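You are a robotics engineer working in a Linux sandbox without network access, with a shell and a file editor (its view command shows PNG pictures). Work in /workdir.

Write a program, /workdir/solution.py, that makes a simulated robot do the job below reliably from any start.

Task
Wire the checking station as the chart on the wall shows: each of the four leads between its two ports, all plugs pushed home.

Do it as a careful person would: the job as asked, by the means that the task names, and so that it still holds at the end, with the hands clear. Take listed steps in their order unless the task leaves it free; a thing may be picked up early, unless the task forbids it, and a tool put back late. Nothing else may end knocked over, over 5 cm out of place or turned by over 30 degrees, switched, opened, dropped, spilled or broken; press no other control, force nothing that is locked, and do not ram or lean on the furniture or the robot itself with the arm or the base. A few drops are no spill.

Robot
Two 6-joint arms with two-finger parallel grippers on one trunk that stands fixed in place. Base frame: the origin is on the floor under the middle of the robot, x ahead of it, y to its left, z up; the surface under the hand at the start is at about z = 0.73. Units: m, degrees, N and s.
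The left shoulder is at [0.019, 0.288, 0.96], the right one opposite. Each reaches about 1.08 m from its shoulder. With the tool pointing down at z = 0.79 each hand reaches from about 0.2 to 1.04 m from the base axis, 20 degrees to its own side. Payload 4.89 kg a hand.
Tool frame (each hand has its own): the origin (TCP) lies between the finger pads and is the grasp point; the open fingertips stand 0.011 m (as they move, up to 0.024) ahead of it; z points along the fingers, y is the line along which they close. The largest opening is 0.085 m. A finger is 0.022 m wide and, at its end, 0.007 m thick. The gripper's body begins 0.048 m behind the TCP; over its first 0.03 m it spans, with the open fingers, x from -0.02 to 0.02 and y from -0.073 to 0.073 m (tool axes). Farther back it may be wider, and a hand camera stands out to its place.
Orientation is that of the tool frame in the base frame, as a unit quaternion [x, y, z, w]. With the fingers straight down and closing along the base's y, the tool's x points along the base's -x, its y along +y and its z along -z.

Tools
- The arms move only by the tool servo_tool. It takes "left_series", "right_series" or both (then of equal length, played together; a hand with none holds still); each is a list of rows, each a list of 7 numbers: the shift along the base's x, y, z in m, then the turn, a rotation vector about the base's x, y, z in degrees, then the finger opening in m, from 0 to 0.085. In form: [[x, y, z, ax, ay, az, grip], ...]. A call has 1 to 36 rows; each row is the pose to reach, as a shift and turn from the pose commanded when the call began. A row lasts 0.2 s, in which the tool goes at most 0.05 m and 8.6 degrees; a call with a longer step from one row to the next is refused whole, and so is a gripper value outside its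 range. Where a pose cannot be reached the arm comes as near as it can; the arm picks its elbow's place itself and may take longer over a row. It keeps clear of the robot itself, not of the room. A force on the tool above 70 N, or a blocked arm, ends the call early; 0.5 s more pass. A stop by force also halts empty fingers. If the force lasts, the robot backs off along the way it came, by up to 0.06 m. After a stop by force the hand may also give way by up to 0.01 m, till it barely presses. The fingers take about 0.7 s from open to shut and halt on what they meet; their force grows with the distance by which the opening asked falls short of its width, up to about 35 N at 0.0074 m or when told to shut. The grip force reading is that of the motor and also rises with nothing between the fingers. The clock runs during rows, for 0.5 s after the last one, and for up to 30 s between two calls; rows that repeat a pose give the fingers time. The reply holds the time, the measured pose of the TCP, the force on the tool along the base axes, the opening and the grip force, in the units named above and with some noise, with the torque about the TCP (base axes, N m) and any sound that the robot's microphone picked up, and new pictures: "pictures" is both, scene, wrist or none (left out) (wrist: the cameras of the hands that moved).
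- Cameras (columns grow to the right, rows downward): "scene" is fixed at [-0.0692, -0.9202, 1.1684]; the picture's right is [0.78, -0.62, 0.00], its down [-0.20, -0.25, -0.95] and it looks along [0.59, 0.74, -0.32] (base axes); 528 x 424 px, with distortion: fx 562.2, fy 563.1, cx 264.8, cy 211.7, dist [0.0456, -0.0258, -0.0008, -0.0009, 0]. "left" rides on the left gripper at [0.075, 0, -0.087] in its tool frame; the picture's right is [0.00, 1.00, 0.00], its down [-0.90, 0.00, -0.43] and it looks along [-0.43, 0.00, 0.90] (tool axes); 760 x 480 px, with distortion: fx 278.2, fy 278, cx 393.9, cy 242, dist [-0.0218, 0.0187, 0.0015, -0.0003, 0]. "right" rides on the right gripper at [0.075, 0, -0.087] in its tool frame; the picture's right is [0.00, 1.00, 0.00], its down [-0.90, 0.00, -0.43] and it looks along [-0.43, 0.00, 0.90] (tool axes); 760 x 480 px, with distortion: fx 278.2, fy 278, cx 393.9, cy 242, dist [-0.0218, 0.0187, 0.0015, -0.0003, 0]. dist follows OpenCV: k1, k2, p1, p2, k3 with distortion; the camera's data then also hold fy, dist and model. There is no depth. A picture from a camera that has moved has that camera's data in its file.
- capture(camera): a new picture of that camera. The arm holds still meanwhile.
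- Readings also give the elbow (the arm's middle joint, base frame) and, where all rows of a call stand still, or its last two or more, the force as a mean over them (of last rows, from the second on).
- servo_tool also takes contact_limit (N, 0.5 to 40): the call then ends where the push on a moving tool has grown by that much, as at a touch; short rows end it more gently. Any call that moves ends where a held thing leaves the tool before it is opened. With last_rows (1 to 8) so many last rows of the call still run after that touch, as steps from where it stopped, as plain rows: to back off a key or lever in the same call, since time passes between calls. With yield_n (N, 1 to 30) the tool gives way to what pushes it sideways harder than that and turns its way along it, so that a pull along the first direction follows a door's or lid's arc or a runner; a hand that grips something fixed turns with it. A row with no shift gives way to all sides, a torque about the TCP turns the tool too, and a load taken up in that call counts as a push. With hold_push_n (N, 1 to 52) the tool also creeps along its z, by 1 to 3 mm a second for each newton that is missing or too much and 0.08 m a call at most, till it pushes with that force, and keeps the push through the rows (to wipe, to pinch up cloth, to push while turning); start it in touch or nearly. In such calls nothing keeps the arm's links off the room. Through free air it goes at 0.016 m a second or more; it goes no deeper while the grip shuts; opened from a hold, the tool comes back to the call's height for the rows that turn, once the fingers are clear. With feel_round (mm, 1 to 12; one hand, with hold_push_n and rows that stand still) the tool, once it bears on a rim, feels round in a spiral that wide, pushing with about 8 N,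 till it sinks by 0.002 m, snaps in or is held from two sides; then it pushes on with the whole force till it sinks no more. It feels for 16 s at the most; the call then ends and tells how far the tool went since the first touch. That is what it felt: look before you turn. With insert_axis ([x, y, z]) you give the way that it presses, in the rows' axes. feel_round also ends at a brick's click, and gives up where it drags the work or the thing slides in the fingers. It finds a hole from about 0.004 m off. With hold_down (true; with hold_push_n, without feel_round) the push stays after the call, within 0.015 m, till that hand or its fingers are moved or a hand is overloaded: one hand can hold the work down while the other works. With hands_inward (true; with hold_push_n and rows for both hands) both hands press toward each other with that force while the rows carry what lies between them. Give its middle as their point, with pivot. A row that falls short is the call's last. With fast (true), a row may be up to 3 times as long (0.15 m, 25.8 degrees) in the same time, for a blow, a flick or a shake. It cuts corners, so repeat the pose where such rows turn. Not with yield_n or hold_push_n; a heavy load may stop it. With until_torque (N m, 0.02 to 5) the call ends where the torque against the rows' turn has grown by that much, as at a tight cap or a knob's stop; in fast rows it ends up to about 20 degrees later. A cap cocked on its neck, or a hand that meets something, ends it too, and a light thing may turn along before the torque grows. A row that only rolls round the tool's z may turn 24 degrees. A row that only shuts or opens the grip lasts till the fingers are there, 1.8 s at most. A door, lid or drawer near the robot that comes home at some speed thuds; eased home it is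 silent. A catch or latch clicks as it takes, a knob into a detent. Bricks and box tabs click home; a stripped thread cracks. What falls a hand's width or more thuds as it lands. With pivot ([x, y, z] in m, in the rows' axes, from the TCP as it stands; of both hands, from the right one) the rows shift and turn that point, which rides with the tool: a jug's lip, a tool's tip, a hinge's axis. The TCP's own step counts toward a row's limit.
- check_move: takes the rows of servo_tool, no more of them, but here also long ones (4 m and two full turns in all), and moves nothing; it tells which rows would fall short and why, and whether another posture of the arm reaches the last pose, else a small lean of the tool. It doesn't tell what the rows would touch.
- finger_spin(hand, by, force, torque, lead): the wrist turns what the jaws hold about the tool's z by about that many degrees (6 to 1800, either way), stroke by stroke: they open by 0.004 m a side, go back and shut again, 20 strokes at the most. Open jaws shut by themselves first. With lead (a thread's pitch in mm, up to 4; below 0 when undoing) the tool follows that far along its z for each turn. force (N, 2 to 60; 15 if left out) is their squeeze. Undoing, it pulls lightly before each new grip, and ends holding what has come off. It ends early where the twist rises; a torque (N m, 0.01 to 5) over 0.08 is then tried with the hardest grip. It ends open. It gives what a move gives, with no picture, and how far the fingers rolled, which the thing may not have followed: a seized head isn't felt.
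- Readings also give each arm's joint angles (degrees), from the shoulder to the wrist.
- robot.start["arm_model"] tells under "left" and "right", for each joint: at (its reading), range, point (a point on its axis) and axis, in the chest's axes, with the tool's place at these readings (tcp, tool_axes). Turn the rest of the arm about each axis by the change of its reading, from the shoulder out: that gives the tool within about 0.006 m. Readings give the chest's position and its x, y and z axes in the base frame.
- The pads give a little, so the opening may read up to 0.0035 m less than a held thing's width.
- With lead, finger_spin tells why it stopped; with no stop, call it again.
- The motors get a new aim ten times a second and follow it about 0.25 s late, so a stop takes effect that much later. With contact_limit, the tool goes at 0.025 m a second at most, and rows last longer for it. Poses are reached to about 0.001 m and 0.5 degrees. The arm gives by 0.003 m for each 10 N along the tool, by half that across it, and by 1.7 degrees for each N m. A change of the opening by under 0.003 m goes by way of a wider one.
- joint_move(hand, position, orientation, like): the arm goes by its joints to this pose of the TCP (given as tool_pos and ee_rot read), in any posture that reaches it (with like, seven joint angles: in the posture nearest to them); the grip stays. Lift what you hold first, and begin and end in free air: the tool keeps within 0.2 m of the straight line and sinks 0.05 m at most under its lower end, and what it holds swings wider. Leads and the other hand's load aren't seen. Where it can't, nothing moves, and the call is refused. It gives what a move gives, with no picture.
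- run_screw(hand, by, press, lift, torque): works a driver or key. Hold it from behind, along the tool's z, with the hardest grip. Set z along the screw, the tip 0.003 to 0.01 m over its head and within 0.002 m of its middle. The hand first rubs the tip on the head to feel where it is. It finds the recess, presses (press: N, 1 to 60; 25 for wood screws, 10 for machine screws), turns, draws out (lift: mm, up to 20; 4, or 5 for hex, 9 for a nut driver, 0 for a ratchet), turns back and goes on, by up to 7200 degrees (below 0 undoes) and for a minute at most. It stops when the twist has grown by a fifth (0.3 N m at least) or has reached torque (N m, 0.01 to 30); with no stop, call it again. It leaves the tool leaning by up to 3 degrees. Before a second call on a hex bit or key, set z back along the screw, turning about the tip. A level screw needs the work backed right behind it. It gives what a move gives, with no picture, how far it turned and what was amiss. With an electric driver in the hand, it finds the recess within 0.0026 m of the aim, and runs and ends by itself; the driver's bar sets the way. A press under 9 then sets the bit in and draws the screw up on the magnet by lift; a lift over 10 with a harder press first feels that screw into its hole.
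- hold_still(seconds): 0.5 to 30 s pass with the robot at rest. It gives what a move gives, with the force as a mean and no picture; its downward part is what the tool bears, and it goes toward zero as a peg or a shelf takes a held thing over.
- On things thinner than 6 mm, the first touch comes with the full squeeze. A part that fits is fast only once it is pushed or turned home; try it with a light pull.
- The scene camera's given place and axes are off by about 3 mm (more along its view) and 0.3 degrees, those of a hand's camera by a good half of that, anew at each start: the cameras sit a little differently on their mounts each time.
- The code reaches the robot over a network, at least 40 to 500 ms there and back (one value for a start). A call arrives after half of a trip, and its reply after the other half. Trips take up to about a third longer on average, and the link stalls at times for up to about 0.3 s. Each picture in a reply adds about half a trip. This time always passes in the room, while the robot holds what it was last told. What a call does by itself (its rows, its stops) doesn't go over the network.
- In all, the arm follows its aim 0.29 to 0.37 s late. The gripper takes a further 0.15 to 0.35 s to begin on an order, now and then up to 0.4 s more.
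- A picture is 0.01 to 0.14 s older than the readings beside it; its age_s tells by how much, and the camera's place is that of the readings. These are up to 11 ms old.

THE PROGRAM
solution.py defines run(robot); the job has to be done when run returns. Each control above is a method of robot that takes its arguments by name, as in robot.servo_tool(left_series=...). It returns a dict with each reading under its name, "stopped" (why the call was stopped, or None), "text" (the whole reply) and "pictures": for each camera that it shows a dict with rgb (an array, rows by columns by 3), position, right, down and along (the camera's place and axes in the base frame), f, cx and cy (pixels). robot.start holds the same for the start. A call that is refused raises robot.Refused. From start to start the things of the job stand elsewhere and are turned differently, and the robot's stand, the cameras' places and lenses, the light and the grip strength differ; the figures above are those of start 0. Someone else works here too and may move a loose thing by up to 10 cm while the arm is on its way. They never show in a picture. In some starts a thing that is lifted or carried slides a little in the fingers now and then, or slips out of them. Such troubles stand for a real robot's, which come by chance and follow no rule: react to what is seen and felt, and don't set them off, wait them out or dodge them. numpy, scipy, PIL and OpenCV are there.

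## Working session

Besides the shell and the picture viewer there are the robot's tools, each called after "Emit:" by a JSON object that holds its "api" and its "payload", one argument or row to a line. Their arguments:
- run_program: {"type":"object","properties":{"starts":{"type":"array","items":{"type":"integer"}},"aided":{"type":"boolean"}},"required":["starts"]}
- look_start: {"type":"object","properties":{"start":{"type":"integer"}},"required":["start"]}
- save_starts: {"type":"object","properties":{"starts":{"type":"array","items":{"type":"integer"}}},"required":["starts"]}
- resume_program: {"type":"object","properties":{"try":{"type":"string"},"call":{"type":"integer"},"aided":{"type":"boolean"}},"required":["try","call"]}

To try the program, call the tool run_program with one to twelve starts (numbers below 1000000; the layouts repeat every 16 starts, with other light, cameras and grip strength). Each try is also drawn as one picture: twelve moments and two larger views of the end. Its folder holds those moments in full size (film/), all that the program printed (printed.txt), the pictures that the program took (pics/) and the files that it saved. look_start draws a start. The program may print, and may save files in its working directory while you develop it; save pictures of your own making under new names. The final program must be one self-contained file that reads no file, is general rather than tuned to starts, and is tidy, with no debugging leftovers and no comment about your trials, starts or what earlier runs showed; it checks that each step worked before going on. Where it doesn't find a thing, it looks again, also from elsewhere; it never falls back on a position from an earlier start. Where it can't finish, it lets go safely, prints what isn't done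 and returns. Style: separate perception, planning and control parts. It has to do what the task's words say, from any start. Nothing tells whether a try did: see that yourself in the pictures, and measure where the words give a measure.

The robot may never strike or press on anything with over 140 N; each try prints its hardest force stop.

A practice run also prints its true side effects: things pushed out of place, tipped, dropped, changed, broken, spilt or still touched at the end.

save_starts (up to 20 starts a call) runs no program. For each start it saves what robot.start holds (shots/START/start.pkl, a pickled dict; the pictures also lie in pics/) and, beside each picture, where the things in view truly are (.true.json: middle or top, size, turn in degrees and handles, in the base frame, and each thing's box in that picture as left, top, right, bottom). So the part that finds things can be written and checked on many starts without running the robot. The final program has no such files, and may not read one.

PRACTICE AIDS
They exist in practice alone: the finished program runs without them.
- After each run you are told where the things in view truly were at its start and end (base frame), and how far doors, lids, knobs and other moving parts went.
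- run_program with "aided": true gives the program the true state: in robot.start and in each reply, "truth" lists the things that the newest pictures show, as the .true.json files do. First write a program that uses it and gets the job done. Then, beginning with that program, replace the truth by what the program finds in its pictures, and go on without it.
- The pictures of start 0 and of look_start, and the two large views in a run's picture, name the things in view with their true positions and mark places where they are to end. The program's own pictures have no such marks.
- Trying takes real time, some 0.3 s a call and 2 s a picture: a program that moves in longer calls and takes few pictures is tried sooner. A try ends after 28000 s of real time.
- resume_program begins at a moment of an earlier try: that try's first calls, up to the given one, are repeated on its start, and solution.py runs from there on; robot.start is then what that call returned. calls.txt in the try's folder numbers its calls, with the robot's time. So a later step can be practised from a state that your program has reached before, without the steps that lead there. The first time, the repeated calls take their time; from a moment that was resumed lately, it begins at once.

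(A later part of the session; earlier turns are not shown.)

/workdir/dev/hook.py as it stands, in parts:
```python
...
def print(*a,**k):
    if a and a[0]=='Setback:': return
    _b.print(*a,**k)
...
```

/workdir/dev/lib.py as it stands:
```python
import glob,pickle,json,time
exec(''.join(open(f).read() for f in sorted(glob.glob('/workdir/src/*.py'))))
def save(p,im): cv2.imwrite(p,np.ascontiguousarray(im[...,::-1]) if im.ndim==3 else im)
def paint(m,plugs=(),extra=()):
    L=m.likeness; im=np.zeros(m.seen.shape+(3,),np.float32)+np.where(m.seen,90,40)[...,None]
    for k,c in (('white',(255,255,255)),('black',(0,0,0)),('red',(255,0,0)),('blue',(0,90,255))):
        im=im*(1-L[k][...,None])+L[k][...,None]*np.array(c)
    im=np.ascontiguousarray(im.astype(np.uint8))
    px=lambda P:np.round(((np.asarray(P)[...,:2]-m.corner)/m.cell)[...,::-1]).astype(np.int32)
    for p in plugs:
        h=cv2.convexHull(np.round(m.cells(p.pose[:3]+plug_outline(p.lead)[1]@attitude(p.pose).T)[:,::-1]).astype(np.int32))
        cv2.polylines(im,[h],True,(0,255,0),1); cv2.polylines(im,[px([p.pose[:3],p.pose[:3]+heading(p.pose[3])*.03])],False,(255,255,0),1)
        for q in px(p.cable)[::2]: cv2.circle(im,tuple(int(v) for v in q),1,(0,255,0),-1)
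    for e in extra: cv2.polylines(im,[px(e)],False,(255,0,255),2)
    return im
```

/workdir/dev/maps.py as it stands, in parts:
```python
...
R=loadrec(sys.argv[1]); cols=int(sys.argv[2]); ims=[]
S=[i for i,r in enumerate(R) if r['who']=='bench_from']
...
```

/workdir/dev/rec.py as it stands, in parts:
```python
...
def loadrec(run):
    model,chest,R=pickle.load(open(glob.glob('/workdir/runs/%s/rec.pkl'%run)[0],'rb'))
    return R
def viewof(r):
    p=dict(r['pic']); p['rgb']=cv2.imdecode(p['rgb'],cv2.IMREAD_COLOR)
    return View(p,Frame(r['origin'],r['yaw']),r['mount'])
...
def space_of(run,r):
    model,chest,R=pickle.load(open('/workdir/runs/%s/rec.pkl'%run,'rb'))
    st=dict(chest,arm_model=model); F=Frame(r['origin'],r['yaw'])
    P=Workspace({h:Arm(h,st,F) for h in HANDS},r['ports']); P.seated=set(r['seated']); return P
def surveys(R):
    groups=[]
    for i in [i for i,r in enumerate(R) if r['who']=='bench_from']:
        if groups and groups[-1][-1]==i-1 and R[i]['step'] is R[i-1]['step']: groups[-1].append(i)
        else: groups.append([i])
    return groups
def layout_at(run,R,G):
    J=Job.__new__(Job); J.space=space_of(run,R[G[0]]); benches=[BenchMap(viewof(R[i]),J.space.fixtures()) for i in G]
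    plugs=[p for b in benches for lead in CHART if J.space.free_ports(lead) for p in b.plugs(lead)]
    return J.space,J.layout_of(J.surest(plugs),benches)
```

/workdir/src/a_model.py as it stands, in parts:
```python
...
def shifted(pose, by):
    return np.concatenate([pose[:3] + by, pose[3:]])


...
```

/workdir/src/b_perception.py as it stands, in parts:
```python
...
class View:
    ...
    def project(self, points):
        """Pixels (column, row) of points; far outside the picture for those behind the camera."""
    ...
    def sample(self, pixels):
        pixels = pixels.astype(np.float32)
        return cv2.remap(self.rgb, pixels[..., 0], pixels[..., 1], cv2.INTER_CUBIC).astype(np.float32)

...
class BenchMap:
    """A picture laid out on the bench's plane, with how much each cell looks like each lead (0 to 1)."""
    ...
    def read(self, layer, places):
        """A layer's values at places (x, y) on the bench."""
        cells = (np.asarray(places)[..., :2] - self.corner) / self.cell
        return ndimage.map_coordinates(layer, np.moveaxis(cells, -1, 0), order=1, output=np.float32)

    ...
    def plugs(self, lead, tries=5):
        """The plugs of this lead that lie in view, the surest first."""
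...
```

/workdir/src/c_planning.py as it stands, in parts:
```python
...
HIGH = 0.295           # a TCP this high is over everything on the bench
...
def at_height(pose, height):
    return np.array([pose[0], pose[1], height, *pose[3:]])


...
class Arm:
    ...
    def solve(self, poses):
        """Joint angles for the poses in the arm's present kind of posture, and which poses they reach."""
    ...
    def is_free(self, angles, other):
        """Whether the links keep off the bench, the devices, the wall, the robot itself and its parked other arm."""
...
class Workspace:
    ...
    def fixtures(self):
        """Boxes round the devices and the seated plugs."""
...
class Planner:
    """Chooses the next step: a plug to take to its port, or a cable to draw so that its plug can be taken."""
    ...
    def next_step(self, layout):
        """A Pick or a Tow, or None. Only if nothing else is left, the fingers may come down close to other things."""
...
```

Emit:
{"api": "run_program", "payload": {
  "starts": [33,34,35,36,39,40,42,43,44,45,47,48],
  "aided": true
}}

```text
start 33: the program ran to its end; ended at 49 s after 24 calls; force stops 0; side effects: none; picture: runs/013_start33/film.png
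truly, at the start (base frame, m): red lead middle [0.44, 0.096, 0.733]; red lead plug middle [0.428, 0.271, 0.736], turned 5.0 degrees; red lead plug middle [0.459, -0.079, 0.736], turned -175.0 degrees; blue lead middle [0.389, 0.201, 0.733]; blue lead plug middle [0.401, 0.377, 0.736], turned -3.0 degrees; blue lead plug middle [0.385, 0.026, 0.736], turned 177.0 degrees; white lead middle [0.354, -0.35, 0.732]; white lead plug middle [0.381, -0.177, 0.735], turned -8.0 degrees; white lead plug middle [0.334, -0.525, 0.735], turned 172.0 degrees; black lead middle [0.464, -0.384, 0.733]; black lead plug middle [0.486, -0.208, 0.736], turned -6.0 degrees; black lead plug middle [0.449, -0.562, 0.736], turned 174.0 degrees
truly, at the end (base frame, m): red lead middle [0.44, 0.096, 0.733]; red lead plug middle [0.428, 0.271, 0.736], turned 5.0 degrees; red lead plug middle [0.459, -0.079, 0.736], turned -175.0 degrees; blue lead middle [0.389, 0.201, 0.733]; blue lead plug middle [0.401, 0.377, 0.736], turned -3.0 degrees; blue lead plug middle [0.385, 0.026, 0.736], turned 177.0 degrees; white lead middle [0.354, -0.35, 0.732]; white lead plug middle [0.381, -0.177, 0.735], turned -8.0 degrees; black lead middle [0.464, -0.384, 0.733]; black lead plug middle [0.486, -0.208, 0.736], turned -6.0 degrees
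Stopped: no free way for the right hand
Not done: no plug in count button OUT, piece counter BUTTON, piece counter POWER, thread vacuum POWER, power unit COUNTER, power unit VACUUM, power unit LIGHT, light panel POWER
!

start 34: the program ran to its end; ended at 616 s after 243 calls; force stops 0; side effects: none; picture: runs/013_start34/film.png
truly, at the start (base frame, m): red lead middle [0.66, 0.259, 0.734]; red lead plug middle [0.647, 0.433, 0.736], turned 7.0 degrees; red lead plug middle [0.686, 0.085, 0.736], turned -170.0 degrees; blue lead middle [0.622, 0.213, 0.733]; blue lead plug middle [0.695, 0.362, 0.736], turned -14.0 degrees; blue lead plug middle [0.576, 0.051, 0.736], turned 172.0 degrees; white lead middle [0.647, -0.232, 0.732]; white lead plug middle [0.648, -0.056, 0.735], turned 1.0 degrees; white lead plug middle [0.653, -0.407, 0.735], turned -179.0 degrees; black lead middle [0.5, -0.215, 0.733]; black lead plug middle [0.487, -0.037, 0.736], turned 6.0 degrees; black lead plug middle [0.522, -0.391, 0.736], turned -174.0 degrees
truly, at the end (base frame, m): red lead middle [0.594, 0.209, 0.753]; red lead plug middle [0.691, 0.26, 0.772], turned -90.0 degrees; red lead plug middle [0.691, 0.159, 0.772], turned -90.0 degrees; blue lead middle [0.6, 0.022, 0.752]; blue lead plug middle [0.691, 0.105, 0.772], turned -90.0 degrees; blue lead plug middle [0.691, -0.06, 0.772], turned -90.0 degrees; white lead middle [0.61, -0.061, 0.752]; white lead plug middle [0.69, 0.051, 0.771], turned -89.0 degrees; white lead plug middle [0.69, -0.172, 0.771], turned -90.0 degrees; black lead middle [0.593, -0.279, 0.753]; black lead plug middle [0.693, -0.228, 0.772], turned -90.0 degrees; black lead plug middle [0.693, -0.33, 0.772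], turned -90.0 degrees
All four leads are plugged in and checked.
TTTPPPPPPPP

start 35: the program ran to its end; ended at 622 s after 263 calls; force stops 0; side effects: none; picture: runs/013_start35/film.png
truly, at the start (base frame, m): red lead middle [0.565, 0.276, 0.733]; red lead plug middle [0.606, 0.447, 0.736], turned -12.0 degrees; red lead plug middle [0.533, 0.104, 0.736], turned 168.0 degrees; blue lead middle [0.427, 0.088, 0.733]; blue lead plug middle [0.461, 0.261, 0.736], turned -10.0 degrees; blue lead plug middle [0.401, -0.086, 0.736], turned 170.0 degrees; white lead middle [0.558, -0.168, 0.732]; white lead plug middle [0.54, 0.006, 0.735], turned 7.0 degrees; white lead plug middle [0.583, -0.342, 0.735], turned -173.0 degrees; black lead middle [0.539, -0.291, 0.733]; black lead plug middle [0.501, -0.118, 0.736], turned 14.0 degrees; black lead plug middle [0.586, -0.463, 0.736], turned -166.0 degrees
truly, at the end (base frame, m): red lead middle [0.494, 0.209, 0.753]; red lead plug middle [0.591, 0.26, 0.772], turned -90.0 degrees; red lead plug middle [0.591, 0.159, 0.772], turned -90.0 degrees; blue lead middle [0.5, 0.022, 0.753]; blue lead plug middle [0.591, 0.105, 0.772], turned -90.0 degrees; blue lead plug middle [0.591, -0.06, 0.772], turned -91.0 degrees; white lead middle [0.51, -0.061, 0.755]; white lead plug middle [0.59, -0.172, 0.772], turned -91.0 degrees; black lead middle [0.494, -0.276, 0.752]; black lead plug middle [0.593, -0.228, 0.772], turned -90.0 degrees; black lead plug middle [0.593, -0.33, 0.772], turned -90.0 degrees
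All four leads are plugged in and checked.
TTPPPPPPPTP!P!TP

start 36: the program ran to its end; ended at 610 s after 272 calls; force stops 0; side effects: none; picture: runs/013_start36/film.png
truly, at the start (base frame, m): red lead middle [0.637, 0.32, 0.733]; red lead plug middle [0.678, 0.492, 0.736], turned -15.0 degrees; red lead plug middle [0.61, 0.146, 0.736], turned 169.0 degrees; blue lead middle [0.447, 0.126, 0.733]; blue lead plug middle [0.461, 0.301, 0.736], turned -3.0 degrees; blue lead plug middle [0.441, -0.05, 0.736], turned 177.0 degrees; white lead middle [0.554, -0.21, 0.732]; white lead plug middle [0.562, -0.035, 0.735], turned -1.0 degrees; white lead plug middle [0.553, -0.386, 0.735], turned 179.0 degrees; black lead middle [0.622, -0.287, 0.733]; black lead plug middle [0.593, -0.112, 0.736], turned 11.0 degrees; black lead plug middle [0.659, -0.462, 0.736], turned -169.0 degrees
truly, at the end (base frame, m): red lead middle [0.544, 0.21, 0.753]; red lead plug middle [0.641, 0.26, 0.772], turned -90.0 degrees; red lead plug middle [0.641, 0.159, 0.772], turned -90.0 degrees; blue lead middle [0.55, 0.023, 0.753]; blue lead plug middle [0.641, 0.105, 0.772], turned -91.0 degrees; blue lead plug middle [0.641, -0.06, 0.772], turned -90.0 degrees; white lead middle [0.561, -0.067, 0.754]; white lead plug middle [0.641, 0.051, 0.772], turned -90.0 degrees; white lead plug middle [0.64, -0.172, 0.772], turned -90.0 degrees; black lead middle [0.543, -0.275, 0.754]; black lead plug middle [0.643, -0.228, 0.772], turned -90.0 degrees; black lead plug middle [0.643, -0.33, 0.772], turned -90.0 degrees
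All four leads are plugged in and checked.
TTPPPPPPPTPh

start 39: the program did not end by itself; ended at 456 s after 154 calls; force stops 0; side effects: white lead a is still touched; picture: runs/013_start39/film.png
truly, at the start (base frame, m): red lead middle [0.613, 0.148, 0.733]; red lead plug middle [0.59, 0.322, 0.736], turned 9.0 degrees; red lead plug middle [0.645, -0.025, 0.736], turned -171.0 degrees; blue lead middle [0.519, 0.191, 0.733]; blue lead plug middle [0.536, 0.367, 0.736], turned -4.0 degrees; blue lead plug middle [0.511, 0.016, 0.736], turned 176.0 degrees; white lead middle [0.554, -0.341, 0.732]; white lead plug middle [0.62, -0.178, 0.735], turned -21.0 degrees; white lead plug middle [0.495, -0.506, 0.735], turned 159.0 degrees; black lead middle [0.546, -0.198, 0.733]; black lead plug middle [0.604, -0.03, 0.736], turned -18.0 degrees; black lead plug middle [0.496, -0.369, 0.736], turned 162.0 degrees
truly, at the end (base frame, m): red lead middle [0.522, 0.088, 0.746]; red lead plug middle [0.538, 0.184, 0.738], turned -42.0 degrees; red lead plug middle [0.641, 0.109, 0.773], turned -90.0 degrees; blue lead middle [0.548, 0.017, 0.744]; blue lead plug middle [0.515, 0.192, 0.736], turned 6.0 degrees; blue lead plug middle [0.641, -0.11, 0.772], turned -90.0 degrees; white lead middle [0.505, -0.487, 0.754]; white lead plug middle [0.558, -0.324, 0.796], turned -23.0 degrees; white lead plug middle [0.455, -0.653, 0.735], turned 157.0 degrees; black lead middle [0.505, -0.292, 0.744]; black lead plug middle [0.643, -0.278, 0.772], turned -90.0 degrees; black lead plug middle [0.495, -0.417, 0.736], turned -151.0 degrees

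start 40: the program ran to its end; ended at 700 s after 275 calls; force stops 0; side effects: none; picture: runs/013_start40/film.png
truly, at the start (base frame, m): red lead middle [0.569, 0.245, 0.733]; red lead plug middle [0.61, 0.416, 0.736], turned -12.0 degrees; red lead plug middle [0.536, 0.072, 0.736], turned 168.0 degrees; blue lead middle [0.507, 0.321, 0.733]; blue lead plug middle [0.549, 0.492, 0.736], turned -12.0 degrees; blue lead plug middle [0.473, 0.149, 0.736], turned 168.0 degrees; white lead middle [0.475, -0.207, 0.732]; white lead plug middle [0.491, -0.038, 0.735], turned -8.0 degrees; white lead plug middle [0.479, -0.375, 0.735], turned 173.0 degrees; black lead middle [0.482, -0.208, 0.734]; black lead plug middle [0.553, -0.043, 0.736], turned -20.0 degrees; black lead plug middle [0.409, -0.373, 0.736], turned 155.0 degrees
truly, at the end (base frame, m): red lead middle [0.497, 0.197, 0.753]; red lead plug middle [0.591, 0.26, 0.772], turned -90.0 degrees; red lead plug middle [0.591, 0.159, 0.772], turned -90.0 degrees; blue lead middle [0.53, -0.012, 0.766]; blue lead plug middle [0.591, 0.105, 0.772], turned -90.0 degrees; blue lead plug middle [0.591, -0.06, 0.772], turned -90.0 degrees; white lead middle [0.51, -0.06, 0.755]; white lead plug middle [0.591, 0.051, 0.772], turned -90.0 degrees; white lead plug middle [0.591, -0.172, 0.772], turned -90.0 degrees; black lead middle [0.493, -0.278, 0.753]; black lead plug middle [0.593, -0.228, 0.772], turned -90.0 degrees; black lead plug middle [0.593, -0.33, 0.772], turned -90.0 degrees
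All four leads are plugged in and checked.
TPPPPPPTPTP

start 42: the program ran to its end; ended at 689 s after 272 calls; force stops 0; side effects: none; picture: runs/013_start42/film.png
truly, at the start (base frame, m): red lead middle [0.372, 0.195, 0.735]; red lead plug middle [0.422, 0.363, 0.736], turned -15.0 degrees; red lead plug middle [0.335, 0.023, 0.737], turned 167.0 degrees; blue lead middle [0.366, 0.126, 0.734]; blue lead plug middle [0.314, 0.294, 0.736], turned 17.0 degrees; blue lead plug middle [0.428, -0.038, 0.736], turned -160.0 degrees; white lead middle [0.304, -0.288, 0.732]; white lead plug middle [0.328, -0.114, 0.735], turned -7.0 degrees; white lead plug middle [0.287, -0.463, 0.735], turned 173.0 degrees; black lead middle [0.474, -0.296, 0.733]; black lead plug middle [0.458, -0.119, 0.736], turned 7.0 degrees; black lead plug middle [0.499, -0.473, 0.736], turned -173.0 degrees
truly, at the end (base frame, m): red lead middle [0.397, 0.146, 0.752]; red lead plug middle [0.491, 0.21, 0.772], turned -90.0 degrees; red lead plug middle [0.491, 0.109, 0.772], turned -90.0 degrees; blue lead middle [0.4, -0.023, 0.752]; blue lead plug middle [0.491, 0.055, 0.772], turned -90.0 degrees; blue lead plug middle [0.491, -0.11, 0.772], turned -91.0 degrees; white lead middle [0.409, -0.11, 0.76]; white lead plug middle [0.49, 0.001, 0.772], turned -90.0 degrees; white lead plug middle [0.49, -0.222, 0.772], turned -90.0 degrees; black lead middle [0.393, -0.328, 0.753]; black lead plug middle [0.493, -0.278, 0.772], turned -90.0 degrees; black lead plug middle [0.493, -0.38, 0.772], turned -90.0 degrees
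All four leads are plugged in and checked.
T!TPPPPPPPTPhh

start 43: the program ran to its end; ended at 713 s after 283 calls; force stops 0; side effects: none; picture: runs/013_start43/film.png
truly, at the start (base frame, m): red lead middle [0.547, 0.265, 0.733]; red lead plug middle [0.598, 0.433, 0.736], turned -13.0 degrees; red lead plug middle [0.52, 0.09, 0.736], turned 167.0 degrees; blue lead middle [0.506, 0.17, 0.733]; blue lead plug middle [0.525, 0.346, 0.736], turned 0.0 degrees; blue lead plug middle [0.523, -0.006, 0.736], turned 180.0 degrees; white lead middle [0.429, -0.286, 0.732]; white lead plug middle [0.439, -0.111, 0.735], turned -2.0 degrees; white lead plug middle [0.427, -0.462, 0.735], turned 178.0 degrees; black lead middle [0.511, -0.297, 0.733]; black lead plug middle [0.521, -0.12, 0.736], turned -2.0 degrees; black lead plug middle [0.509, -0.476, 0.736], turned 178.0 degrees
truly, at the end (base frame, m): red lead middle [0.445, 0.166, 0.753]; red lead plug middle [0.541, 0.21, 0.772], turned -90.0 degrees; red lead plug middle [0.541, 0.109, 0.772], turned -90.0 degrees; blue lead middle [0.452, -0.04, 0.755]; blue lead plug middle [0.541, 0.055, 0.772], turned -90.0 degrees; blue lead plug middle [0.541, -0.11, 0.772], turned -90.0 degrees; white lead middle [0.46, -0.111, 0.756]; white lead plug middle [0.54, 0.001, 0.772], turned -90.0 degrees; white lead plug middle [0.541, -0.222, 0.772], turned -90.0 degrees; black lead middle [0.443, -0.327, 0.753]; black lead plug middle [0.543, -0.278, 0.772], turned -90.0 degrees; black lead plug middle [0.543, -0.38, 0.772], turned -90.0 degrees
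All four leads are plugged in and checked.
TTTTPPPPPPTPTP

start 44: the program ran to its end; ended at 671 s after 267 calls; force stops 0; side effects: none; picture: runs/013_start44/film.png
truly, at the start (base frame, m): red lead middle [0.61, 0.129, 0.733]; red lead plug middle [0.652, 0.3, 0.736], turned -10.0 degrees; red lead plug middle [0.567, -0.043, 0.736], turned 165.0 degrees; blue lead middle [0.554, 0.156, 0.734]; blue lead plug middle [0.504, 0.324, 0.736], turned 15.0 degrees; blue lead plug middle [0.62, -0.005, 0.737], turned -161.0 degrees; white lead middle [0.548, -0.37, 0.732]; white lead plug middle [0.508, -0.199, 0.735], turned 15.0 degrees; white lead plug middle [0.596, -0.539, 0.735], turned -166.0 degrees; black lead middle [0.609, -0.345, 0.733]; black lead plug middle [0.591, -0.168, 0.736], turned 7.0 degrees; black lead plug middle [0.635, -0.521, 0.736], turned -173.0 degrees
truly, at the end (base frame, m): red lead middle [0.544, 0.114, 0.754]; red lead plug middle [0.641, 0.16, 0.772], turned -90.0 degrees; red lead plug middle [0.641, 0.059, 0.772], turned -90.0 degrees; blue lead middle [0.551, -0.083, 0.753]; blue lead plug middle [0.641, 0.005, 0.772], turned -90.0 degrees; blue lead plug middle [0.641, -0.16, 0.772], turned -90.0 degrees; white lead middle [0.566, -0.174, 0.754]; white lead plug middle [0.64, -0.049, 0.772], turned -90.0 degrees; white lead plug middle [0.64, -0.272, 0.772], turned -90.0 degrees; black lead middle [0.574, -0.334, 0.759]; black lead plug middle [0.643, -0.328, 0.772], turned -90.0 degrees; black lead plug middle [0.643, -0.43, 0.772], turned -90.0 degrees
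All four leads are plugged in and checked.
TTPTPPTPPPTPP

start 45: the program ran to its end; ended at 1426 s after 545 calls; force stops 0; side effects: none; picture: runs/013_start45/film.png
truly, at the start (base frame, m): red lead middle [0.532, 0.174, 0.733]; red lead plug middle [0.496, 0.346, 0.736], turned 13.0 degrees; red lead plug middle [0.576, 0.003, 0.736], turned -167.0 degrees; blue lead middle [0.468, 0.258, 0.733]; blue lead plug middle [0.442, 0.432, 0.736], turned 10.0 degrees; blue lead plug middle [0.503, 0.086, 0.736], turned -170.0 degrees; white lead middle [0.48, -0.224, 0.732]; white lead plug middle [0.484, -0.048, 0.735], turned 0.0 degrees; white lead plug middle [0.484, -0.399, 0.735], turned 180.0 degrees; black lead middle [0.419, -0.123, 0.733]; black lead plug middle [0.417, 0.055, 0.736], turned 2.0 degrees; black lead plug middle [0.429, -0.301, 0.736], turned -178.0 degrees
truly, at the end (base frame, m): red lead middle [0.498, 0.241, 0.753]; red lead plug middle [0.591, 0.31, 0.772], turned -90.0 degrees; red lead plug middle [0.591, 0.209, 0.772], turned -89.0 degrees; blue lead middle [0.551, 0.098, 0.791]; blue lead plug middle [0.591, -0.01, 0.772], turned -90.0 degrees; blue lead plug middle [0.591, 0.155, 0.771], turned 28.0 degrees; white lead middle [0.51, -0.004, 0.753]; white lead plug middle [0.59, 0.101, 0.771], turned -89.0 degrees; white lead plug middle [0.59, -0.122, 0.772], turned -90.0 degrees; black lead middle [0.493, -0.228, 0.753]; black lead plug middle [0.593, -0.178, 0.772], turned -90.0 degrees; black lead plug middle [0.593, -0.28, 0.772], turned -90.0 degrees
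All four leads are plugged in and checked.
T!PPPfhPPTPT!PTP!TTP!T!T!Ph!Pfh!Ph

start 47: the program ran to its end; ended at 601 s after 216 calls; force stops 0; side effects: none; picture: runs/013_start47/film.png
truly, at the start (base frame, m): red lead middle [0.487, 0.17, 0.734]; red lead plug middle [0.48, 0.346, 0.736], turned 0.0 degrees; red lead plug middle [0.483, -0.006, 0.736], turned -180.0 degrees; blue lead middle [0.517, 0.346, 0.733]; blue lead plug middle [0.578, 0.511, 0.736], turned -19.0 degrees; blue lead plug middle [0.463, 0.179, 0.736], turned 161.0 degrees; white lead middle [0.554, -0.163, 0.732]; white lead plug middle [0.554, 0.012, 0.735], turned 1.0 degrees; white lead plug middle [0.562, -0.339, 0.735], turned -179.0 degrees; black lead middle [0.477, -0.085, 0.733]; black lead plug middle [0.527, 0.085, 0.736], turned -15.0 degrees; black lead plug middle [0.434, -0.258, 0.736], turned 165.0 degrees
truly, at the end (base frame, m): red lead middle [0.544, 0.258, 0.753]; red lead plug middle [0.641, 0.31, 0.772], turned -90.0 degrees; red lead plug middle [0.641, 0.209, 0.772], turned -90.0 degrees; blue lead middle [0.557, 0.077, 0.755]; blue lead plug middle [0.641, 0.155, 0.772], turned -90.0 degrees; blue lead plug middle [0.641, -0.01, 0.772], turned -90.0 degrees; white lead middle [0.56, -0.011, 0.754]; white lead plug middle [0.64, 0.101, 0.772], turned -90.0 degrees; white lead plug middle [0.64, -0.122, 0.772], turned -90.0 degrees; black lead middle [0.543, -0.228, 0.753]; black lead plug middle [0.643, -0.178, 0.772], turned -90.0 degrees; black lead plug middle [0.643, -0.28, 0.772], turned -90.0 degrees
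All four leads are plugged in and checked.
PPPPPPPTP

start 48: the program ran to its end; ended at 657 s after 255 calls; force stops 0; side effects: none; picture: runs/013_start48/film.png
truly, at the start (base frame, m): red lead middle [0.505, 0.103, 0.733]; red lead plug middle [0.474, 0.276, 0.736], turned 11.0 degrees; red lead plug middle [0.544, -0.068, 0.736], turned -169.0 degrees; blue lead middle [0.525, 0.012, 0.734]; blue lead plug middle [0.522, 0.188, 0.736], turned 7.0 degrees; blue lead plug middle [0.531, -0.164, 0.736], turned -178.0 degrees; white lead middle [0.422, -0.347, 0.732]; white lead plug middle [0.394, -0.174, 0.735], turned 11.0 degrees; white lead plug middle [0.458, -0.519, 0.735], turned -169.0 degrees; black lead middle [0.383, -0.245, 0.734]; black lead plug middle [0.423, -0.072, 0.736], turned -14.0 degrees; black lead plug middle [0.334, -0.417, 0.736], turned 165.0 degrees
truly, at the end (base frame, m): red lead middle [0.444, 0.11, 0.753]; red lead plug middle [0.541, 0.16, 0.772], turned -89.0 degrees; red lead plug middle [0.541, 0.059, 0.772], turned -90.0 degrees; blue lead middle [0.451, -0.083, 0.754]; blue lead plug middle [0.541, 0.005, 0.772], turned -90.0 degrees; blue lead plug middle [0.541, -0.16, 0.772], turned -90.0 degrees; white lead middle [0.46, -0.16, 0.756]; white lead plug middle [0.541, -0.049, 0.772], turned -90.0 degrees; white lead plug middle [0.54, -0.272, 0.772], turned -90.0 degrees; black lead middle [0.445, -0.378, 0.762]; black lead plug middle [0.543, -0.328, 0.772], turned -90.0 degrees; black lead plug middle [0.543, -0.43, 0.772], turned -86.0 degrees
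All four leads are plugged in and checked.
TTPPPPPPPTTP
```

```bash
cd /workdir; tail -12 runs/013_start33/log.txt | cut -c1-200; echo; ls runs/013_start39; tail -8 runs/013_start39/log.txt | cut -c1-200; tail -5 runs/013_start39/printed.txt | cut -c1-300; tail -4 runs/013_start39/calls.txt | cut -c1-200
```

```text
   #14 look 5 left sight_ports
   #15 t31 l [-0.0622, 0.4472, 0.1164] [40.9, 31.0, -17.0] F[0.6, -0.5, 0.6] w0.0200   
   #16 look 6 left sight_ports
   #17 t36 l [-0.1237, 1.0938, 0.3493] [0.2, 0.2, -0.1] F[0.3, -0.3, -1.1] w0.0200   
   #18 t40 r [-0.0356, 0.1676, 0.1302] [0.1, 16.6, -0.4] F[-0.7, 0.3, 0.7] w0.0201   
   #19 look 7 right sight_ports
   #20 t44 r [-0.0578, 0.1919, 0.1129] [-40.7, 30.7, 17.3] F[-1.0, 0.0, -0.1] w0.0201   
   #21 look 8 right sight_ports
   #22 t47 r [-0.0705, 0.1684, 0.1066] [-0.3, 40.9, -0.0] F[0.5, 0.4, -0.1] w0.0201   
   #23 look 9 right sight_ports
SETBACK in measure_ports no free way for the right hand
   #24 t49 r [-0.0705, 0.1684, 0.1066] [-0.3, 40.9, -0.0] F[-0.2, 0.0, -0.3] w0.0201 {'contact_limit': 15}  

calls.txt
film
film.png
log.txt
pics
printed.txt
solution.py
   #148 t440 l [-0.2759, 1.0405, 0.3507] [-0.1, -0.2, -0.3] F[-0.0, 0.2, -0.2] w0.0201   
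   #149 t444 r [-0.0997, 0.0491, 0.0761] [66.0, 25.2, 0.0] F[-0.8, 1.1, 0.1] w0.0289   
   #150 look 37 right look_closely
      truth white ahead 7.5 side -0.7 above -70.7 yaw 1 tilt 90 [0.73, 0.741]
look_closely (0.1s) white(-0.098,0.056,67 q0.74 n84)
   #151 t447 r [-0.1031, 0.0458, 0.0436] [67.1, 25.2, -0.1] F[0.4, 0.2, -0.3] w0.0289   
   #152 t449 r [-0.1015, 0.0457, 0.0274] [67.2, 24.6, 0.1] F[0.4, 0.5, 0.1] w0.0289 {'contact_limit': 4}  
   #153 t452 r [-0.1015, 0.0457, 0.0275] [67.2, 24.6, 0.1] F[-0.1, 0.0, 0.0] w0.0168   
151 446.9 s servo_tool
152 449.4 s servo_tool
153 451.9 s servo_tool
154 455.6 s servo_tool
```

```bash
cd /workdir; free -m; dmesg 2>/dev/null | tail -3; cat /sys/fs/cgroup/memory.events /sys/fs/cgroup/memory.max /sys/fs/cgroup/memory.peak 2>/dev/null; df -h /workdir /tmp | cat; du -sh runs; ls -la --time-style=full-iso runs/013_start39 runs/013_start40 | cut -c24-; head -14 runs/013_start33/log.txt | cut -c1-120
```

```text
               total        used        free      shared  buff/cache   available
Mem:            3991         361        3364          13         489        3629
Swap:              0           0           0
Filesystem      Size  Used Avail Use% Mounted on
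/dev/vda        252G  4.1G   78G   6% /
/dev/vda        252G  4.1G   78G   6% /
2.7G	runs


nt    4096 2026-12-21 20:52:57.223018252 +0000 .
nt    4096 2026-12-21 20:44:31.054988163 +0000 ..
nt    3280 1970-01-01 00:00:00.000000000 +0000 calls.txt
nt    4096 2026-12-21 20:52:57.175018249 +0000 film
nt 1224883 1970-01-01 00:00:00.000000000 +0000 film.png
nt   17024 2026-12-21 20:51:09.711011861 +0000 log.txt
nt    4096 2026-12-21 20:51:02.437488598 +0000 pics
nt       0 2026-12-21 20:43:09.858983337 +0000 printed.txt
nt   81463 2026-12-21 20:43:09.334790759 +0000 solution.py



nt     4096 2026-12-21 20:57:55.435035978 +0000 .
nt     4096 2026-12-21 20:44:31.054988163 +0000 ..
nt     5974 1970-01-01 00:00:00.000000000 +0000 calls.txt
nt     4096 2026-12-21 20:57:55.343035973 +0000 film
nt  1148067 1970-01-01 00:00:00.000000000 +0000 film.png
nt    27523 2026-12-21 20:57:35.239034778 +0000 log.txt
nt     4096 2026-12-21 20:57:31.704411164 +0000 pics
nt       55 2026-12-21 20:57:35.239034778 +0000 printed.txt
nt 28734982 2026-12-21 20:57:35.319034782 +0000 rec.pkl
nt    81463 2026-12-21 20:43:08.050983229 +0000 solution.py
   #1 t4 l [0.3783, 0.6597, 1.0791] [0.0, -0.0, -0.1] F[-0.5, 1.0, 0.2] w0.0200   
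   #2 t6 r [0.4694, -0.3512, 1.059] [0.0, 25.0, 0.1] F[0.0, -0.7, -0.8] w0.0201   
   #3 look 0 right find_station
   #4 t9 r [-0.0389, 0.1306, 0.1338] [-0.1, 16.6, -0.5] F[-0.6, -0.3, 0.0] w0.0201   
   #5 look 1 right sight_ports
   #6 t12 r [-0.0633, 0.1533, 0.1152] [-41.1, 30.8, 17.0] F[0.7, 0.3, 0.4] w0.0201   
   #7 look 2 right sight_ports
   #8 t16 r [-0.1237, -0.2274, 0.3491] [-0.0, -0.1, 0.3] F[-0.2, 1.2, 0.2] w0.0201   
   #9 t21 l [-0.0377, 0.4685, 0.1339] [0.0, 16.4, 0.0] F[0.7, -0.1, -0.2] w0.0200   
   #10 look 3 left sight_ports
   #11 t24 l [-0.0625, 0.496, 0.1153] [-40.9, 31.1, 16.8] F[0.1, -0.2, 0.0] w0.0200   
   #12 look 4 left sight_ports
   #13 t28 l [-0.073, 0.4691, 0.1075] [-0.0, 40.2, 0.3] F[0.2, 0.1, 0.4] w0.0200   
   #14 look 5 left sight_ports
```

View /workdir/runs/013_start39/film.png

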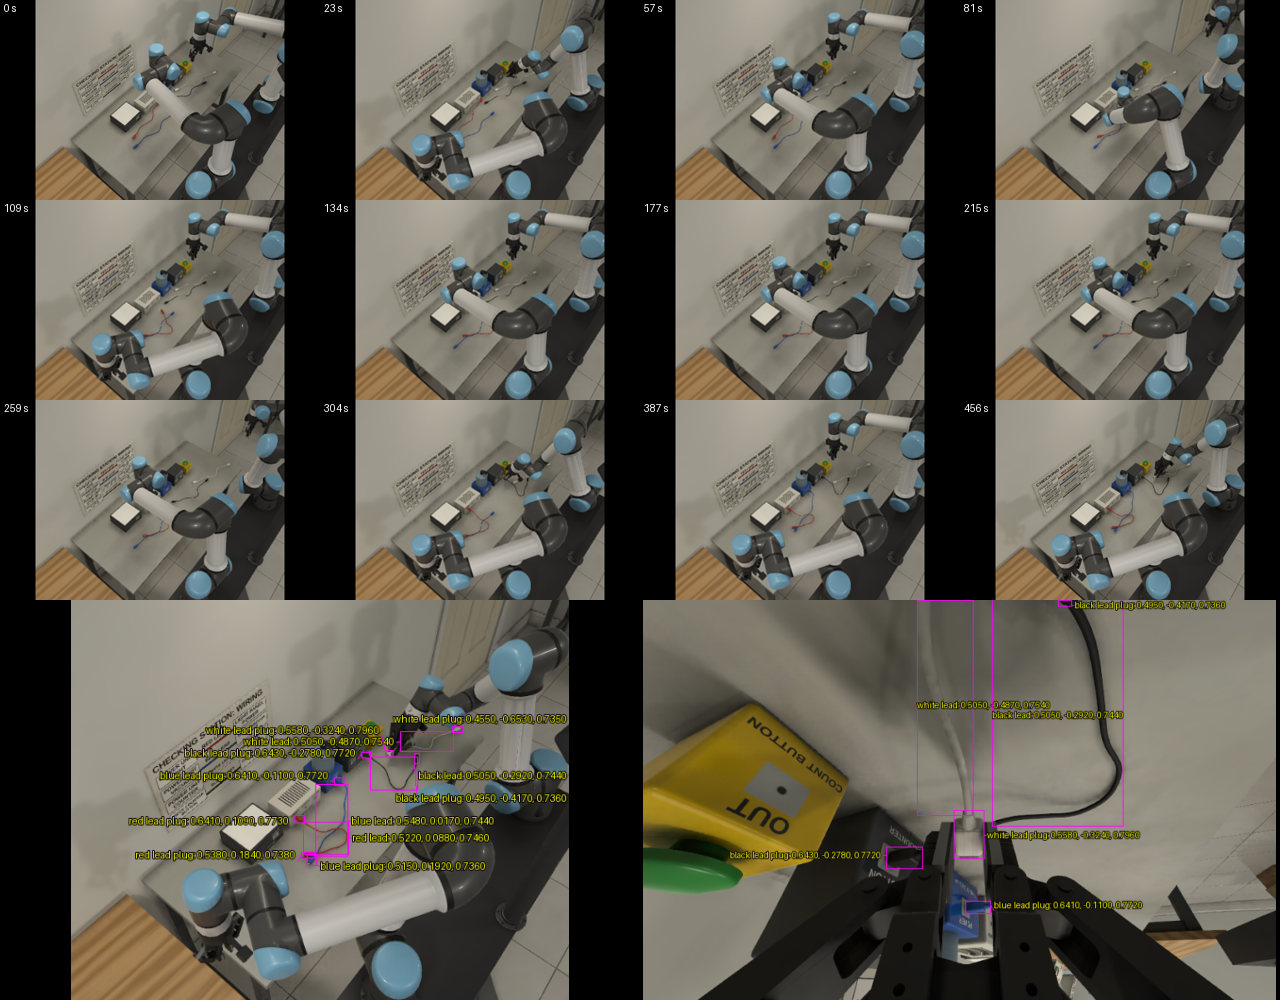

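View /tmp/a.png

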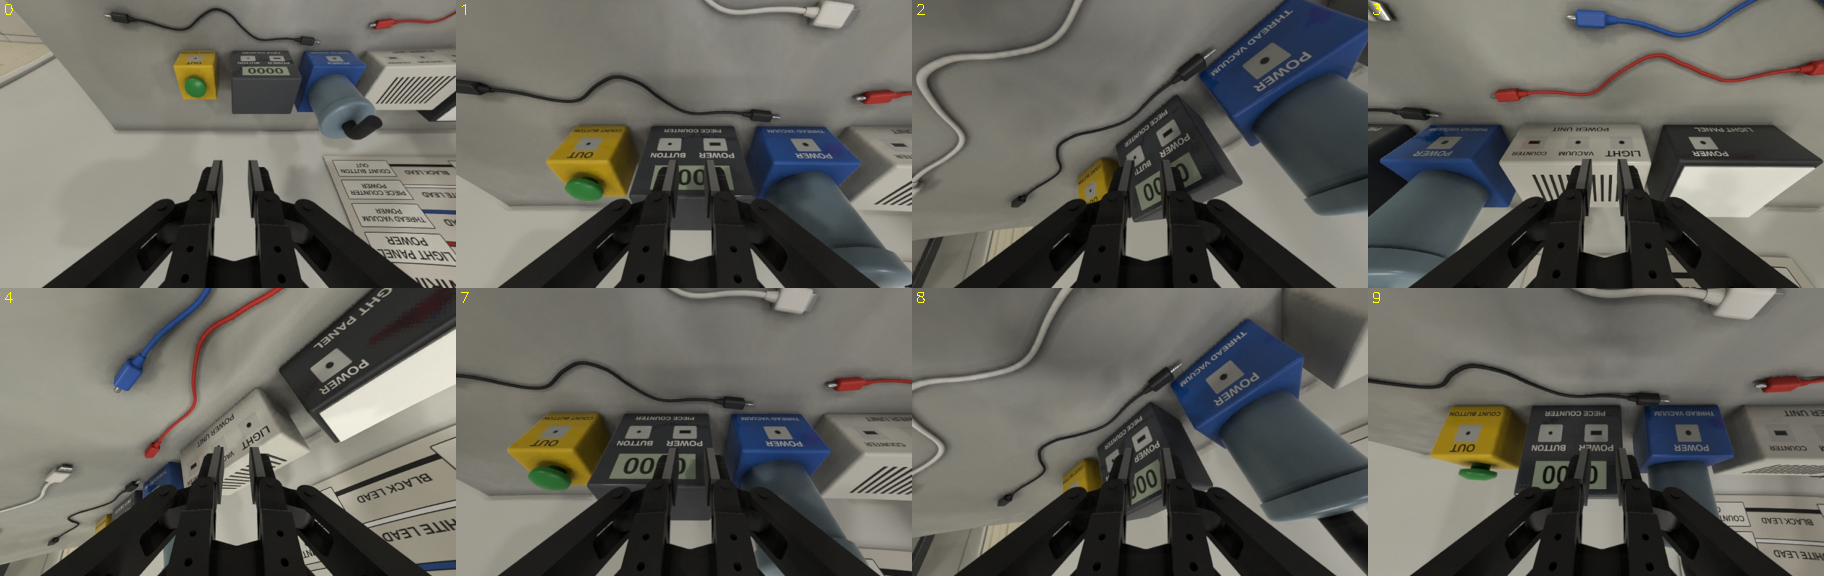

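```bash
cd /workdir; export OMP_NUM_THREADS=1; cat > /tmp/m.py <<'E'
exec(open('/workdir/dev/rec.py').read())
import tracemalloc as tm
run='013_start33'; R=loadrec(run); S=space_of(run,R[9]); p=R[9]['pose']; A=S.arms['right']
for name,q in (('here',p),('up',at_height(p,.13)),('up2',at_height(p,.2)),('high',at_height(p,HIGH)),('fwd',shifted(p,[.01,0,0]))):
    ang,ok=A.solve(q[None]); print(name,np.round(np.degrees(ang[0])),ok,A.is_free(ang,S.arms['left']))
run='013_start43'; R=loadrec(run); G=surveys(R)[0]; S=space_of(run,R[G[0]]); v=viewof(R[G[0]])
tm.start(); b=BenchMap(v,S.fixtures()); print(np.array(tm.get_traced_memory())>>20, b.likeness['red'].dtype,b.votes['red'].dtype); tm.reset_peak(); b.plugs('red'); print(np.array(tm.get_traced_memory())>>20)
tm.stop(); space,L=layout_at(run,R,G); tm.start(); Planner(space).next_step(L); print(np.array(tm.get_traced_memory())>>20)
E
python /tmp/m.py; for s in 34 35 36 40 42 43 44 45 47 48; do echo -n "$s: "; grep 'SETB' runs/013_start$s/log.txt | cut -c12-90 | tr '\n' ';'; echo; done; python dev/maps.py 013_start45 4
```

```text
here [  6.  25. 159. 224.  94.   5.] [ True] [False]
up [  6.  16. 159. 215.  94.   5.] [ True] [False]
up2 [  6.  -7. 155. 189.  94.   5.] [ True] [ True]
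high [  6. -25. 146. 162.  94.   5.] [ True] [ True]
fwd [  6.  25. 157. 223.  94.   5.] [ True] [ True]
[20 83] float32 float32
[20 27]
[0 9]
34: 
35: look_closely the white plug is not where it was seen;look_closely the white plug is not where it was seen;
36: 
40: 
42: tow the fingers did not close on the black cable;
43: 
44: 
45: tow stopped in row 12 (left hand): the force on the tool changed by as much as ;tow stopped in row 20 (left hand): the force on the tool changed by as much as ;press_home no plug sticks in thread vacuum POWER;press_home no plug sticks in power unit VACUUM;tow stopped in row 7 (right hand): the force on the tool changed by as much as ;tow stopped in row 20 (left hand): the force on the tool changed by as much as ;press_home no plug sticks in power unit COUNTER;press_home no plug sticks in thread vacuum POWER;
47: 
48: 
20
```

View /tmp/a.png

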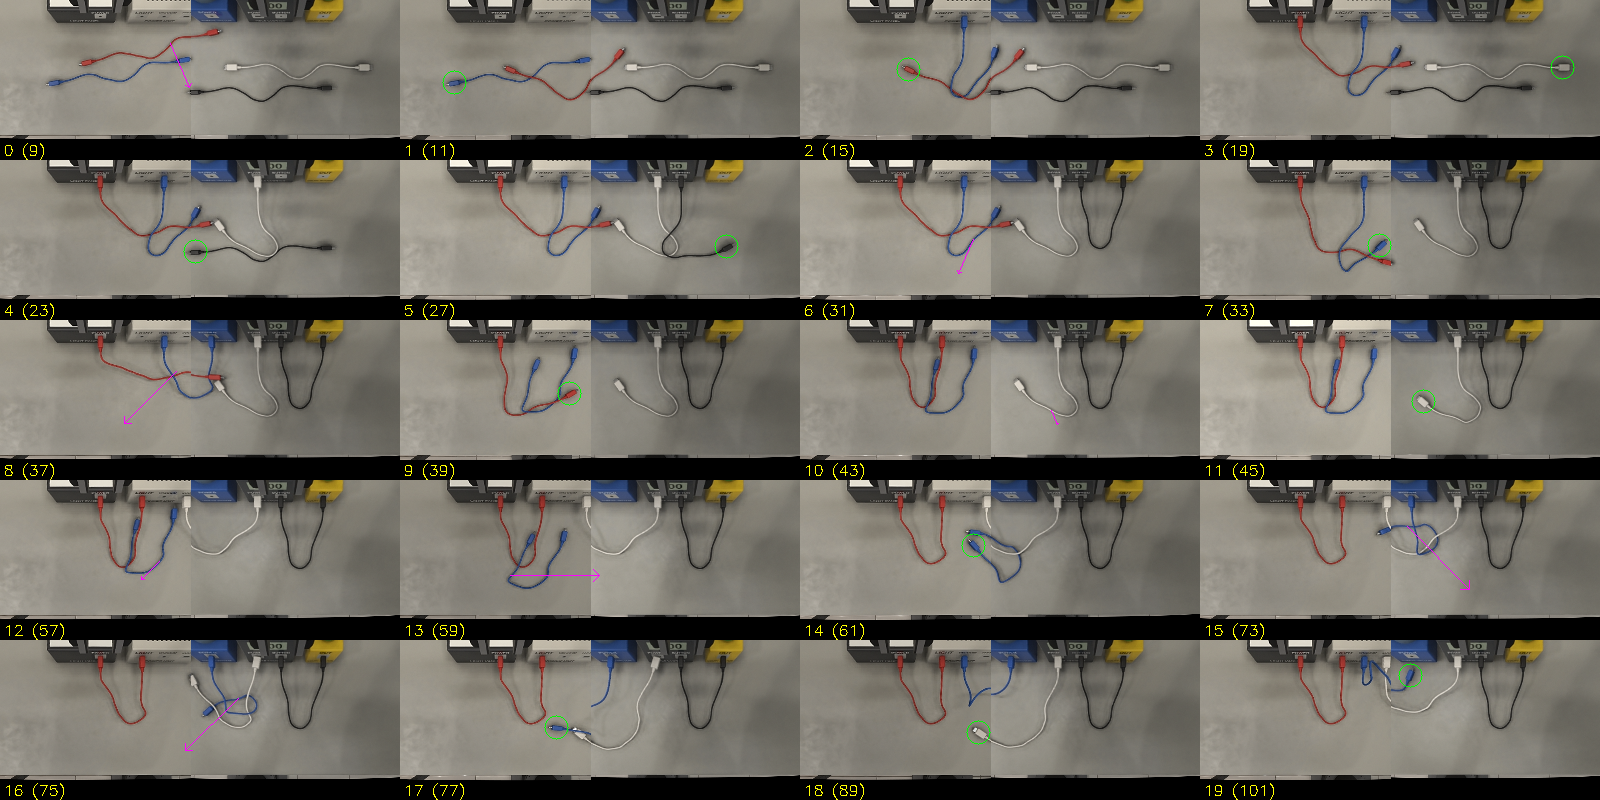

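```bash
cd /workdir; export OMP_NUM_THREADS=1; cat > dev/seq.py <<'E'
# dev/seq.py run[:from-to] ... : compact survey sequences
import sys
exec(open('/workdir/dev/rec.py').read())
ims=[]; c=.0031
for a in sys.argv[1:]:
    run,_,rg=a.partition(':'); R=loadrec(run); S=surveys(R); lo,hi=map(int,rg.split('-')) if rg else (0,99)
    for g,G in list(enumerate(S))[lo:hi+1]:
        x,y=np.meshgrid(np.arange(.03,-.32,-c),np.arange(.84,-.2,-c),indexing='ij'); im=np.zeros(x.shape+(3,),np.uint8)
        for i in G[:2]:
            v=viewof(R[i]); raw=v.sample(v.project(np.stack([x,y,x*0+.003],-1))); raw=(raw*150/np.median(raw.reshape(-1,3),axis=0)).clip(0,255).astype(np.uint8)
            m=(y>.345)==(R[i]['hand']=='left'); im[m]=raw[m]
        px=lambda p:(int((.84-p[1])/c),int((.03-p[0])/c))
        st=R[G[-1]+1]['step'] if G[-1]+1<len(R) else None
        if st and st[0]=='tow': cv2.arrowedLine(im,px(st[2]),px(st[3]),(255,0,255),1,tipLength=.1)
        if st and st[0]=='pick': cv2.circle(im,px(st[2]),9,(0,255,0),1)
        cv2.putText(im,'%s:%d'%(run[9:],g),(3,im.shape[0]-4),0,.42,(255,255,0),1); im[:,-1]=0; ims.append(im)
while len(ims)%5: ims.append(ims[0]*0)
save('/tmp/a.png',np.vstack([np.hstack(ims[k:k+5]) for k in range(0,len(ims),5)]))
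E
python dev/seq.py 013_start35 013_start44 013_start48 013_start40
```

```text
(no output)
```

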